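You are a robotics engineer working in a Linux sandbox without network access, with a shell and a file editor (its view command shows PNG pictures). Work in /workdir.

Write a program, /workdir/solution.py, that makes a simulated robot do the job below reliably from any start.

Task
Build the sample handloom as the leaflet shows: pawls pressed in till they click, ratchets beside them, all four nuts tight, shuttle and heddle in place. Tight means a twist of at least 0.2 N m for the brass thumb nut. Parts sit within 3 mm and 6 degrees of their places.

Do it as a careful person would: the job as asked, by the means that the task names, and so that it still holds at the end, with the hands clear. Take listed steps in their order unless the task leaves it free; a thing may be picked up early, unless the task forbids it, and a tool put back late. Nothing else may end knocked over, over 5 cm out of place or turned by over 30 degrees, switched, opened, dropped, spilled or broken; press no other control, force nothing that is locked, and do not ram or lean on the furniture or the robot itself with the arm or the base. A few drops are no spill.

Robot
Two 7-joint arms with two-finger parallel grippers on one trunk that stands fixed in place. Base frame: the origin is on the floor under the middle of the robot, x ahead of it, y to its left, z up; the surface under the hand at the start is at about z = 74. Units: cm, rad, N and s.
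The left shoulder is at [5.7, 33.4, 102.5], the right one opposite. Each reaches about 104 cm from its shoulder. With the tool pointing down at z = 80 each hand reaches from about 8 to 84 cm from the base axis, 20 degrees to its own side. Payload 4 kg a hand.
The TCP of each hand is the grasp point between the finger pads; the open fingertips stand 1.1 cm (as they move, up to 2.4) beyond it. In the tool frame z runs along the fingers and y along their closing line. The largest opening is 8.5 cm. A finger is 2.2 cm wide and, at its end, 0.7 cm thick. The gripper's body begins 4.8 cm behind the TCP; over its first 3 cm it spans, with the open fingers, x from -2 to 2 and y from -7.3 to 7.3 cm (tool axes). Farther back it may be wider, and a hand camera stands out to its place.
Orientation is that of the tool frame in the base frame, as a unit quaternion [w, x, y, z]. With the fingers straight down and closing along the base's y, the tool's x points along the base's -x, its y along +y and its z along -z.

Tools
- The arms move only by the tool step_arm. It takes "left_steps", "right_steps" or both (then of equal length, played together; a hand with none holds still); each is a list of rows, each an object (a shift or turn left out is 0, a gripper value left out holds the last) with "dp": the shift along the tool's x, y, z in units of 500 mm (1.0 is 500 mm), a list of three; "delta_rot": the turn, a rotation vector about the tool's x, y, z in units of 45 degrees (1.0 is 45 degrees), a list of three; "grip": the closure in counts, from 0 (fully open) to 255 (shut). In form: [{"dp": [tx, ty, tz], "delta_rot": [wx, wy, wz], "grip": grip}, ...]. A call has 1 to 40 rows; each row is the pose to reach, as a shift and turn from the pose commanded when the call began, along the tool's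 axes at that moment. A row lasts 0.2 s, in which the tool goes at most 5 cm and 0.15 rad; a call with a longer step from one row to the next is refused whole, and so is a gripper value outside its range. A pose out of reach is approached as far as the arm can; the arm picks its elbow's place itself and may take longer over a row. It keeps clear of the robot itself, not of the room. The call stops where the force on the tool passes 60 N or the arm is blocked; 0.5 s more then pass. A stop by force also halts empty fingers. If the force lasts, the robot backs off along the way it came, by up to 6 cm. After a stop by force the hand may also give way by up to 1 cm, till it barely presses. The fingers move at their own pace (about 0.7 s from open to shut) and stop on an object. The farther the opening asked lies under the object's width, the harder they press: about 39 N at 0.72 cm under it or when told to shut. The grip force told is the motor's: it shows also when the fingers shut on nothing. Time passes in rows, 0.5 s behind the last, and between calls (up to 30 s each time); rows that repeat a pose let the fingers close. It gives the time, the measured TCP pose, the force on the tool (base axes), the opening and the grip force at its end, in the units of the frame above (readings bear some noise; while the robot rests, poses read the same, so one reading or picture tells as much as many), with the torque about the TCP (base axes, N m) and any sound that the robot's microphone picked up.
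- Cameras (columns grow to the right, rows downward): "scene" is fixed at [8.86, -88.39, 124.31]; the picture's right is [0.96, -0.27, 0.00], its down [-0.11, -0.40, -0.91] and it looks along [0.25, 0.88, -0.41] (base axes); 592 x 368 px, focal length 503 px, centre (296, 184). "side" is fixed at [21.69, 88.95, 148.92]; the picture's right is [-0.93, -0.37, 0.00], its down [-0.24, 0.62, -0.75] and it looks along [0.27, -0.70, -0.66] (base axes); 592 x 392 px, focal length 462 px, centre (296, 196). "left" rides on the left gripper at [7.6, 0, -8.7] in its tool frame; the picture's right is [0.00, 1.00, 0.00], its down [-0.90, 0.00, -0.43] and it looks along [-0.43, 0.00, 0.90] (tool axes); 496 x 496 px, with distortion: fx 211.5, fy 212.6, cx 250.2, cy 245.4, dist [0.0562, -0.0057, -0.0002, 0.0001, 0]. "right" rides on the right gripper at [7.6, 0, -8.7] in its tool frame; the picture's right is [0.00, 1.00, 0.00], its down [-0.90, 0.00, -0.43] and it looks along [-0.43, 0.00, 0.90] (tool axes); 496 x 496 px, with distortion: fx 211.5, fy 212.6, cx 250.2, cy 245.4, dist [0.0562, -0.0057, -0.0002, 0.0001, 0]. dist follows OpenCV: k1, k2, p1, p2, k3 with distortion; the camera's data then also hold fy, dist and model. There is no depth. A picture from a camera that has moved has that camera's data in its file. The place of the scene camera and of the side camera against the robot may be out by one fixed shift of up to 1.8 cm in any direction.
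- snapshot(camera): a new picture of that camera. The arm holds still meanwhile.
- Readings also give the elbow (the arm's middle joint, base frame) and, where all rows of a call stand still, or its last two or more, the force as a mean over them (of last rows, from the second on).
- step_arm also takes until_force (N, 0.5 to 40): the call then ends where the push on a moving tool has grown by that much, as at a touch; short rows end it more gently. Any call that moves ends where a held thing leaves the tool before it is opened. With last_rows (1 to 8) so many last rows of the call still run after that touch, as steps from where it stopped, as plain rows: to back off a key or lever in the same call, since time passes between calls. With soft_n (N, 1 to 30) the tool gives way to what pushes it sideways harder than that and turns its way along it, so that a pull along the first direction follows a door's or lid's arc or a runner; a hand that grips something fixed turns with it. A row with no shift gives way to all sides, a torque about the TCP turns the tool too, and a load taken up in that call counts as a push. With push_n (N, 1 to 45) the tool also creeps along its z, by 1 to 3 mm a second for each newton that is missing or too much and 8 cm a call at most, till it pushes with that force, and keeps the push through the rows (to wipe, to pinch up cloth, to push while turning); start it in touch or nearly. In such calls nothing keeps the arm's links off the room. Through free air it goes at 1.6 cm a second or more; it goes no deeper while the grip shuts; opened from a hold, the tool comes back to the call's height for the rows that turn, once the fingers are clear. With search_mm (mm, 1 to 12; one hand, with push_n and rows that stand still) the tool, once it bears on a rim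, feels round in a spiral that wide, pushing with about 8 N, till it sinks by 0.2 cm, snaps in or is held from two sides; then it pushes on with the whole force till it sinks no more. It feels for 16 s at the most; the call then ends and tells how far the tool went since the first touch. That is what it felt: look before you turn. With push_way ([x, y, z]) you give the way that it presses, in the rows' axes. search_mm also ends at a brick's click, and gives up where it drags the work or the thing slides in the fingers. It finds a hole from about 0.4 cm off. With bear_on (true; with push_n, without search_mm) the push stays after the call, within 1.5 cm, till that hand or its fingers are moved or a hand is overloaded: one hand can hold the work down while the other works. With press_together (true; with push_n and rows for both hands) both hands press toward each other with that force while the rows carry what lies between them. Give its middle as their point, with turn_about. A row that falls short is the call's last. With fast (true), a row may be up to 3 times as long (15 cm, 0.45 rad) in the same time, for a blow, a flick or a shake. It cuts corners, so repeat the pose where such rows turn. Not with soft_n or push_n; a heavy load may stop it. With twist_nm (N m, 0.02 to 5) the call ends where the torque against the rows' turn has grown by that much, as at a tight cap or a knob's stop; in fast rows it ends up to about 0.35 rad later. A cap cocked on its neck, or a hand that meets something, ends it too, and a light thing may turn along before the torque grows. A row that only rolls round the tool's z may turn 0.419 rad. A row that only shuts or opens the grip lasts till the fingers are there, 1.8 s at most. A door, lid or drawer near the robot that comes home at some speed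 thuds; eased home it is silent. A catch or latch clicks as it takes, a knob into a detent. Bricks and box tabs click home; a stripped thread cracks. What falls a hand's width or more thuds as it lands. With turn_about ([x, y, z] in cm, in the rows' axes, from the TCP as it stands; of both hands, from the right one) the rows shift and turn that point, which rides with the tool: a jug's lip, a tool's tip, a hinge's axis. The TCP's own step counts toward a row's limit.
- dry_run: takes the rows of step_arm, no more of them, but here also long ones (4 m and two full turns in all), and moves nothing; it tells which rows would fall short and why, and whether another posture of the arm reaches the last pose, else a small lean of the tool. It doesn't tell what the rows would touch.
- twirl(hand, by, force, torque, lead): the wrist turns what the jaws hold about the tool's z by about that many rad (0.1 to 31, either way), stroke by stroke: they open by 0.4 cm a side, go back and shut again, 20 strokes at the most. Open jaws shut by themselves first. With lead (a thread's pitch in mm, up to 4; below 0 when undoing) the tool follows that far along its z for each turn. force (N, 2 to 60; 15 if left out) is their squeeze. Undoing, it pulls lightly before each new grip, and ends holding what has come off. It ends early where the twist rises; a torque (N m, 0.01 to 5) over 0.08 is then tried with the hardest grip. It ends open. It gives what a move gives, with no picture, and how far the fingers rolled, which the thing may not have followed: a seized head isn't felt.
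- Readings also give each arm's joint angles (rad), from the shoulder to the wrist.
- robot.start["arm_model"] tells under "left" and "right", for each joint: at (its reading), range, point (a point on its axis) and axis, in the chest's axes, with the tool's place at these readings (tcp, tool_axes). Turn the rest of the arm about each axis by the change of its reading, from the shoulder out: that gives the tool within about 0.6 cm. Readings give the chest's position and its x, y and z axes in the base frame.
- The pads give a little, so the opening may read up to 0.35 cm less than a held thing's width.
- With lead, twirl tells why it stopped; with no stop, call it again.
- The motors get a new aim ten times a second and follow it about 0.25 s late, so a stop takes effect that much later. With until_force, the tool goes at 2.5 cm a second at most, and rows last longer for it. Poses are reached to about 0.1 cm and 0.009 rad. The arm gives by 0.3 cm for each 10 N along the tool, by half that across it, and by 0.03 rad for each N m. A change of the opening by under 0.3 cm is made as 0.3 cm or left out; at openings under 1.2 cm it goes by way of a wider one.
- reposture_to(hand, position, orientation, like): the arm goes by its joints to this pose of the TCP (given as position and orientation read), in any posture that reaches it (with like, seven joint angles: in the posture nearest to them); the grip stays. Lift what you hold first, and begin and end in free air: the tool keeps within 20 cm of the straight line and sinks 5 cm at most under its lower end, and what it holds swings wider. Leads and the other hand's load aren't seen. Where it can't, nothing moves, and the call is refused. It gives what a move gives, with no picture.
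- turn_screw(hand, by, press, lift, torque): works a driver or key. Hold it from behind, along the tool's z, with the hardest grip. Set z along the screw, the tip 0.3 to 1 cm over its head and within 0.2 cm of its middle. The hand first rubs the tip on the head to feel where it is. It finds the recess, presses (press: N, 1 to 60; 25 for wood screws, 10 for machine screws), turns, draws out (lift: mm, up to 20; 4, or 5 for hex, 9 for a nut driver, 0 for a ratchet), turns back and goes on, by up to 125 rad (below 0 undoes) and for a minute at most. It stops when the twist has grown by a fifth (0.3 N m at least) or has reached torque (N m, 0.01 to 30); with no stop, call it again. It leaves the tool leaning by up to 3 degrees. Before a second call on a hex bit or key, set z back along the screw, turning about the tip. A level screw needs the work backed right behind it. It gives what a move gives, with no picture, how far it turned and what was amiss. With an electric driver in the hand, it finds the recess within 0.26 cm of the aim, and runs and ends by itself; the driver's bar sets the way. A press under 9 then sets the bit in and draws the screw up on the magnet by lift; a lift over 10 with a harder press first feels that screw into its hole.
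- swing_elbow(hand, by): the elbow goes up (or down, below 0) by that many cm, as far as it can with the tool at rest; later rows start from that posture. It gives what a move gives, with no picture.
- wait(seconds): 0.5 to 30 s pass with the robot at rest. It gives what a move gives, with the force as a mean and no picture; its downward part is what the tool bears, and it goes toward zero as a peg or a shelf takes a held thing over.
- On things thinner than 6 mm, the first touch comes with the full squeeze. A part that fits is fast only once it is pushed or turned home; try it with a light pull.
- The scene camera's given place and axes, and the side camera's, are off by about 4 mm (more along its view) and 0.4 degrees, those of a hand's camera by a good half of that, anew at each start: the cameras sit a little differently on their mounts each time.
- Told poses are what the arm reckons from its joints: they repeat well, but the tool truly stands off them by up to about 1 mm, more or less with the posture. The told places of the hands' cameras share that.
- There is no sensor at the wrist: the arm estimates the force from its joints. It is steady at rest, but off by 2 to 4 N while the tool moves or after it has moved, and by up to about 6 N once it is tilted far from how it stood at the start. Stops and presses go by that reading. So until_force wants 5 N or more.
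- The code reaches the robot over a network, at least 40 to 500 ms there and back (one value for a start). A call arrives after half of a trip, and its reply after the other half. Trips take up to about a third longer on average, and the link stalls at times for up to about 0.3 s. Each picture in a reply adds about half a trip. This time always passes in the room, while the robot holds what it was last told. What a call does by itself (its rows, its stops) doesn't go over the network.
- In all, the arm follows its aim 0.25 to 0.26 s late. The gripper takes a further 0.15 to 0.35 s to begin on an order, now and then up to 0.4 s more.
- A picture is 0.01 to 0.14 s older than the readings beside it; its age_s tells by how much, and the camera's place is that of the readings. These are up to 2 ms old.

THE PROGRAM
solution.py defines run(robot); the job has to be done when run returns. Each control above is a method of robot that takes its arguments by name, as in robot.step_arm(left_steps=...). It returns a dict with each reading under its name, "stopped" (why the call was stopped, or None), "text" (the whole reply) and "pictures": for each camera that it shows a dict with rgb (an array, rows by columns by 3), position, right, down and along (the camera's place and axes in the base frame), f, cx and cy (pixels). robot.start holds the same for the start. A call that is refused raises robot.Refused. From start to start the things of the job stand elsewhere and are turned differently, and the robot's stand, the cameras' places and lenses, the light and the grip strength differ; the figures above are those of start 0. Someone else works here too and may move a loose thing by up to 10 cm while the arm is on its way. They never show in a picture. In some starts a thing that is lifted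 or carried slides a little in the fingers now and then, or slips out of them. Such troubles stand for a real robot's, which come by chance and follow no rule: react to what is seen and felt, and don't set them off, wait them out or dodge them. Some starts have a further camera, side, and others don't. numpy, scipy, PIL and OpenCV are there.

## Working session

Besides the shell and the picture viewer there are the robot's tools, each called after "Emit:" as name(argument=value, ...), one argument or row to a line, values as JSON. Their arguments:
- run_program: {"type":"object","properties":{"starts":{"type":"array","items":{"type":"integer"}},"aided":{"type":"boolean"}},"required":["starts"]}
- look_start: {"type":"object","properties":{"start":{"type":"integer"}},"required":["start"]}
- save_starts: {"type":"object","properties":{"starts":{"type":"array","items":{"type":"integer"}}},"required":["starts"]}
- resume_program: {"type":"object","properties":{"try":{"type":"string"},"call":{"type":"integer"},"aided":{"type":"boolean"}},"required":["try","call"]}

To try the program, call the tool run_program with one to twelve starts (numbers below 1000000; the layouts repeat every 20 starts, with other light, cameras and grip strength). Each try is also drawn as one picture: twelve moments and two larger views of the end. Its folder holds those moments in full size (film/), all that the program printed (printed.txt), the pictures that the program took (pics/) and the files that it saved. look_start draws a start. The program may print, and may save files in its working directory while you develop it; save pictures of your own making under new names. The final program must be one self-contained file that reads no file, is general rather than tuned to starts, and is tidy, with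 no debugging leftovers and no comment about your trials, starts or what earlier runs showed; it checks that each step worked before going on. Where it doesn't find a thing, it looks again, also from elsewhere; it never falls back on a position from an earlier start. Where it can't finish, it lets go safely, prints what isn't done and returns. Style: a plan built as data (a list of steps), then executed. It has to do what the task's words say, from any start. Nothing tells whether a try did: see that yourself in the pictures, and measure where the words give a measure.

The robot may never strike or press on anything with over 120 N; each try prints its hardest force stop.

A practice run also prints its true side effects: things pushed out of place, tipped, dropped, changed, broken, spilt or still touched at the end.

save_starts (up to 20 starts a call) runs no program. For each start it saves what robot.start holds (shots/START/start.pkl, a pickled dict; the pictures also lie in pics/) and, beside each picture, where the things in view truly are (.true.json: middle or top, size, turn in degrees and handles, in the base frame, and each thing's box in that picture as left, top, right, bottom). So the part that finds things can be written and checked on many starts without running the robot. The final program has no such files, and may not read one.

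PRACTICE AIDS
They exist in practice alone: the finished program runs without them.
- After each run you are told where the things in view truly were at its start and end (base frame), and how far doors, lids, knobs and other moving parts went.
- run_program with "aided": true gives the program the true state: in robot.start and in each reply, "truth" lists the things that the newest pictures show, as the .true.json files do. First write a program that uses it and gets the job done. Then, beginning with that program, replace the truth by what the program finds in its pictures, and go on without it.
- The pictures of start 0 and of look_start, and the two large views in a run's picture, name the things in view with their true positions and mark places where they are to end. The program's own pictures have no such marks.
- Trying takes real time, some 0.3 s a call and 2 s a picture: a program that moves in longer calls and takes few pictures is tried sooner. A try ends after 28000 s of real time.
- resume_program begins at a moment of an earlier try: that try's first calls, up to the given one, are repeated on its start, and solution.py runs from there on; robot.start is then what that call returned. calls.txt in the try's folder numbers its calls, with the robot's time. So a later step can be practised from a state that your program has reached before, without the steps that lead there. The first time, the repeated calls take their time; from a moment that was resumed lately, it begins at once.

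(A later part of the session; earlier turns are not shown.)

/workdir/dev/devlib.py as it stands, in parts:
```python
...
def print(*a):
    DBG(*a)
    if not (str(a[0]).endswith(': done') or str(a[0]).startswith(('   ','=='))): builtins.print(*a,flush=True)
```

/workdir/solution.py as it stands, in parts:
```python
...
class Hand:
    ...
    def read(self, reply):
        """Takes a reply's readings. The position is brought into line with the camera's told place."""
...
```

View /workdir/v/a.png

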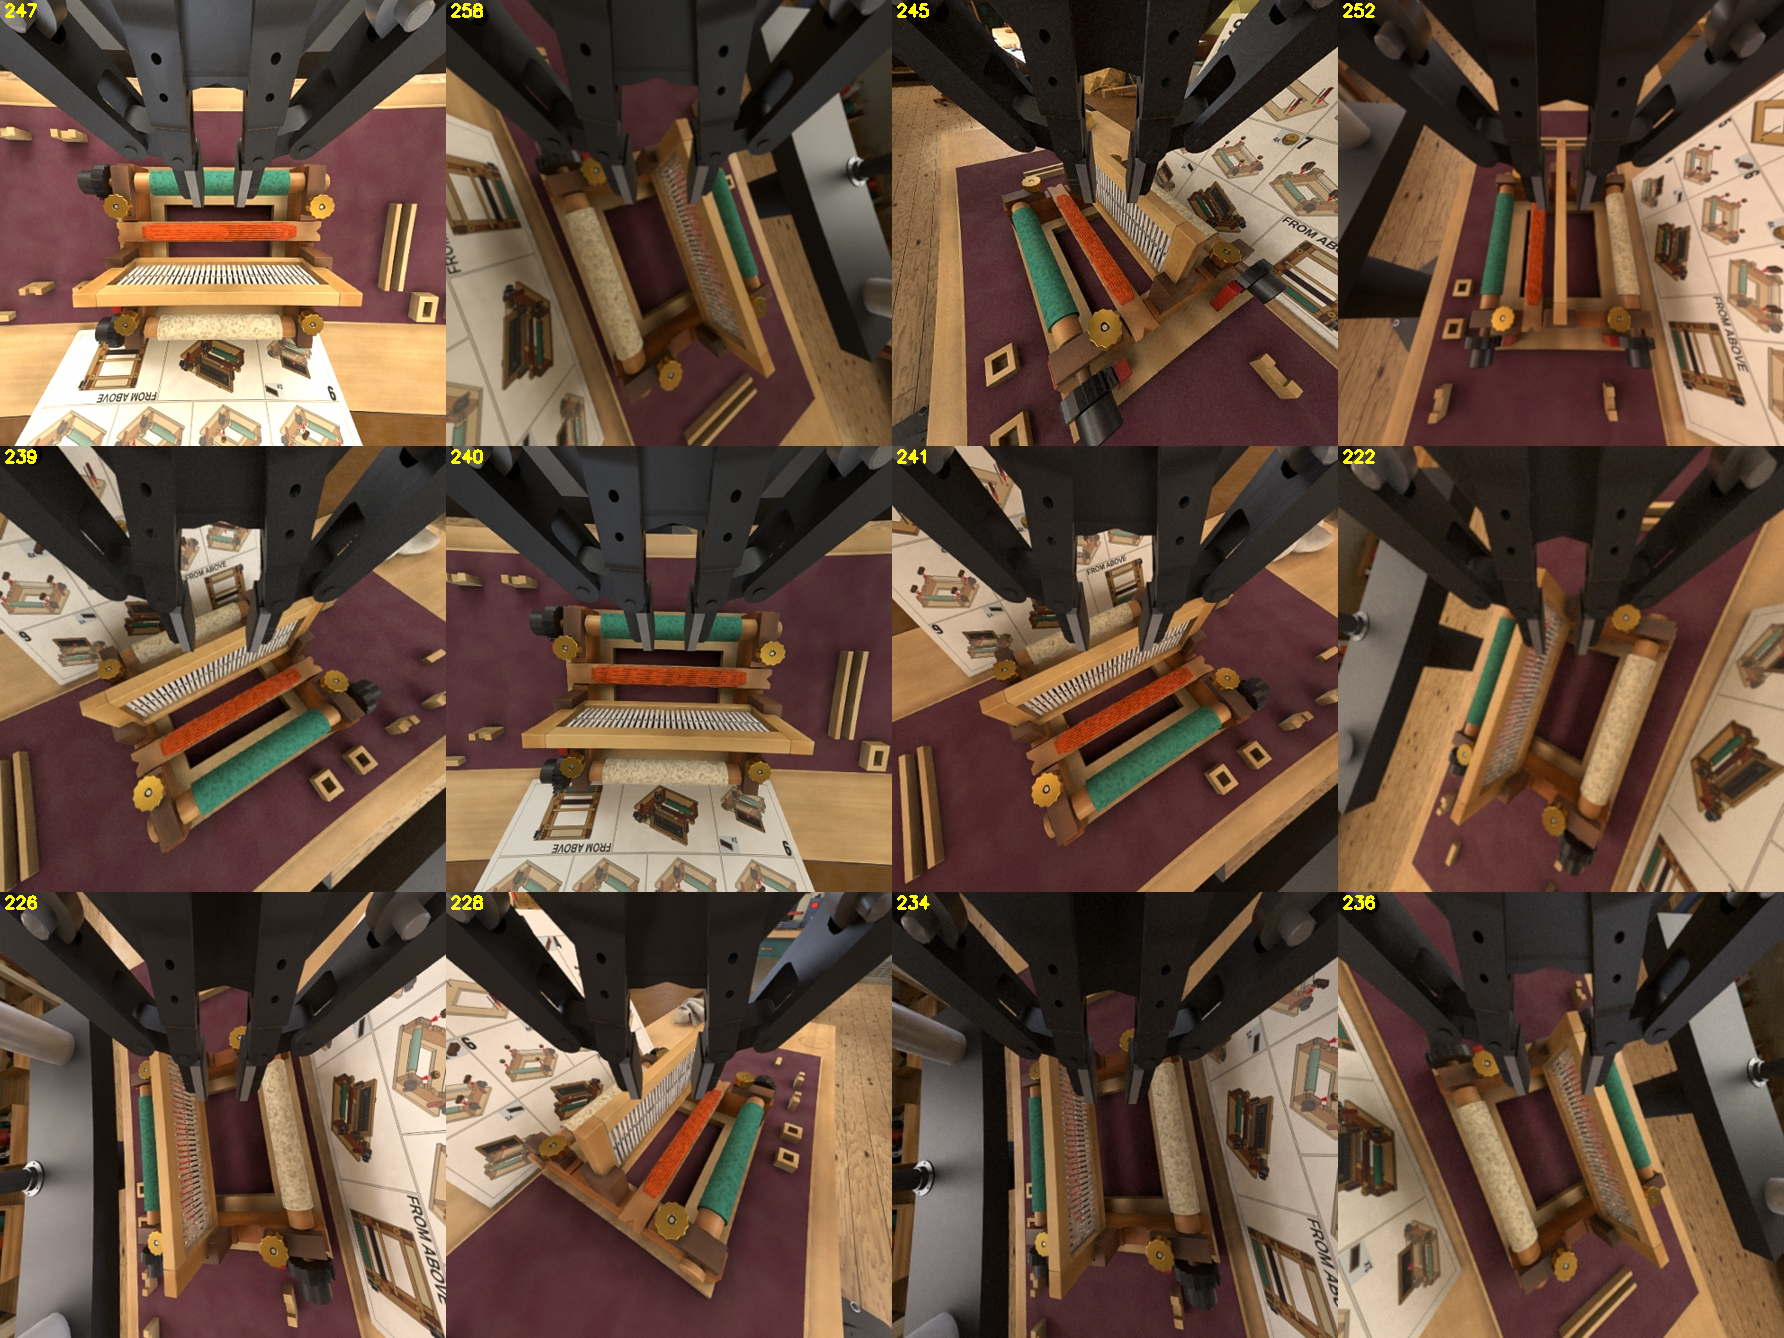

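```bash
cd /workdir && cmp solution.py dev/solution_034.py && echo "identical to tested build" && python3 -c "import ast;ast.parse(open('solution.py').read());print('parses')" && wc -l solution.py && grep -nE "open\(|pickle|truth|imwrite|np\.load|np\.save" solution.py | head
```

```text
identical to tested build
parses
2457 solution.py
```

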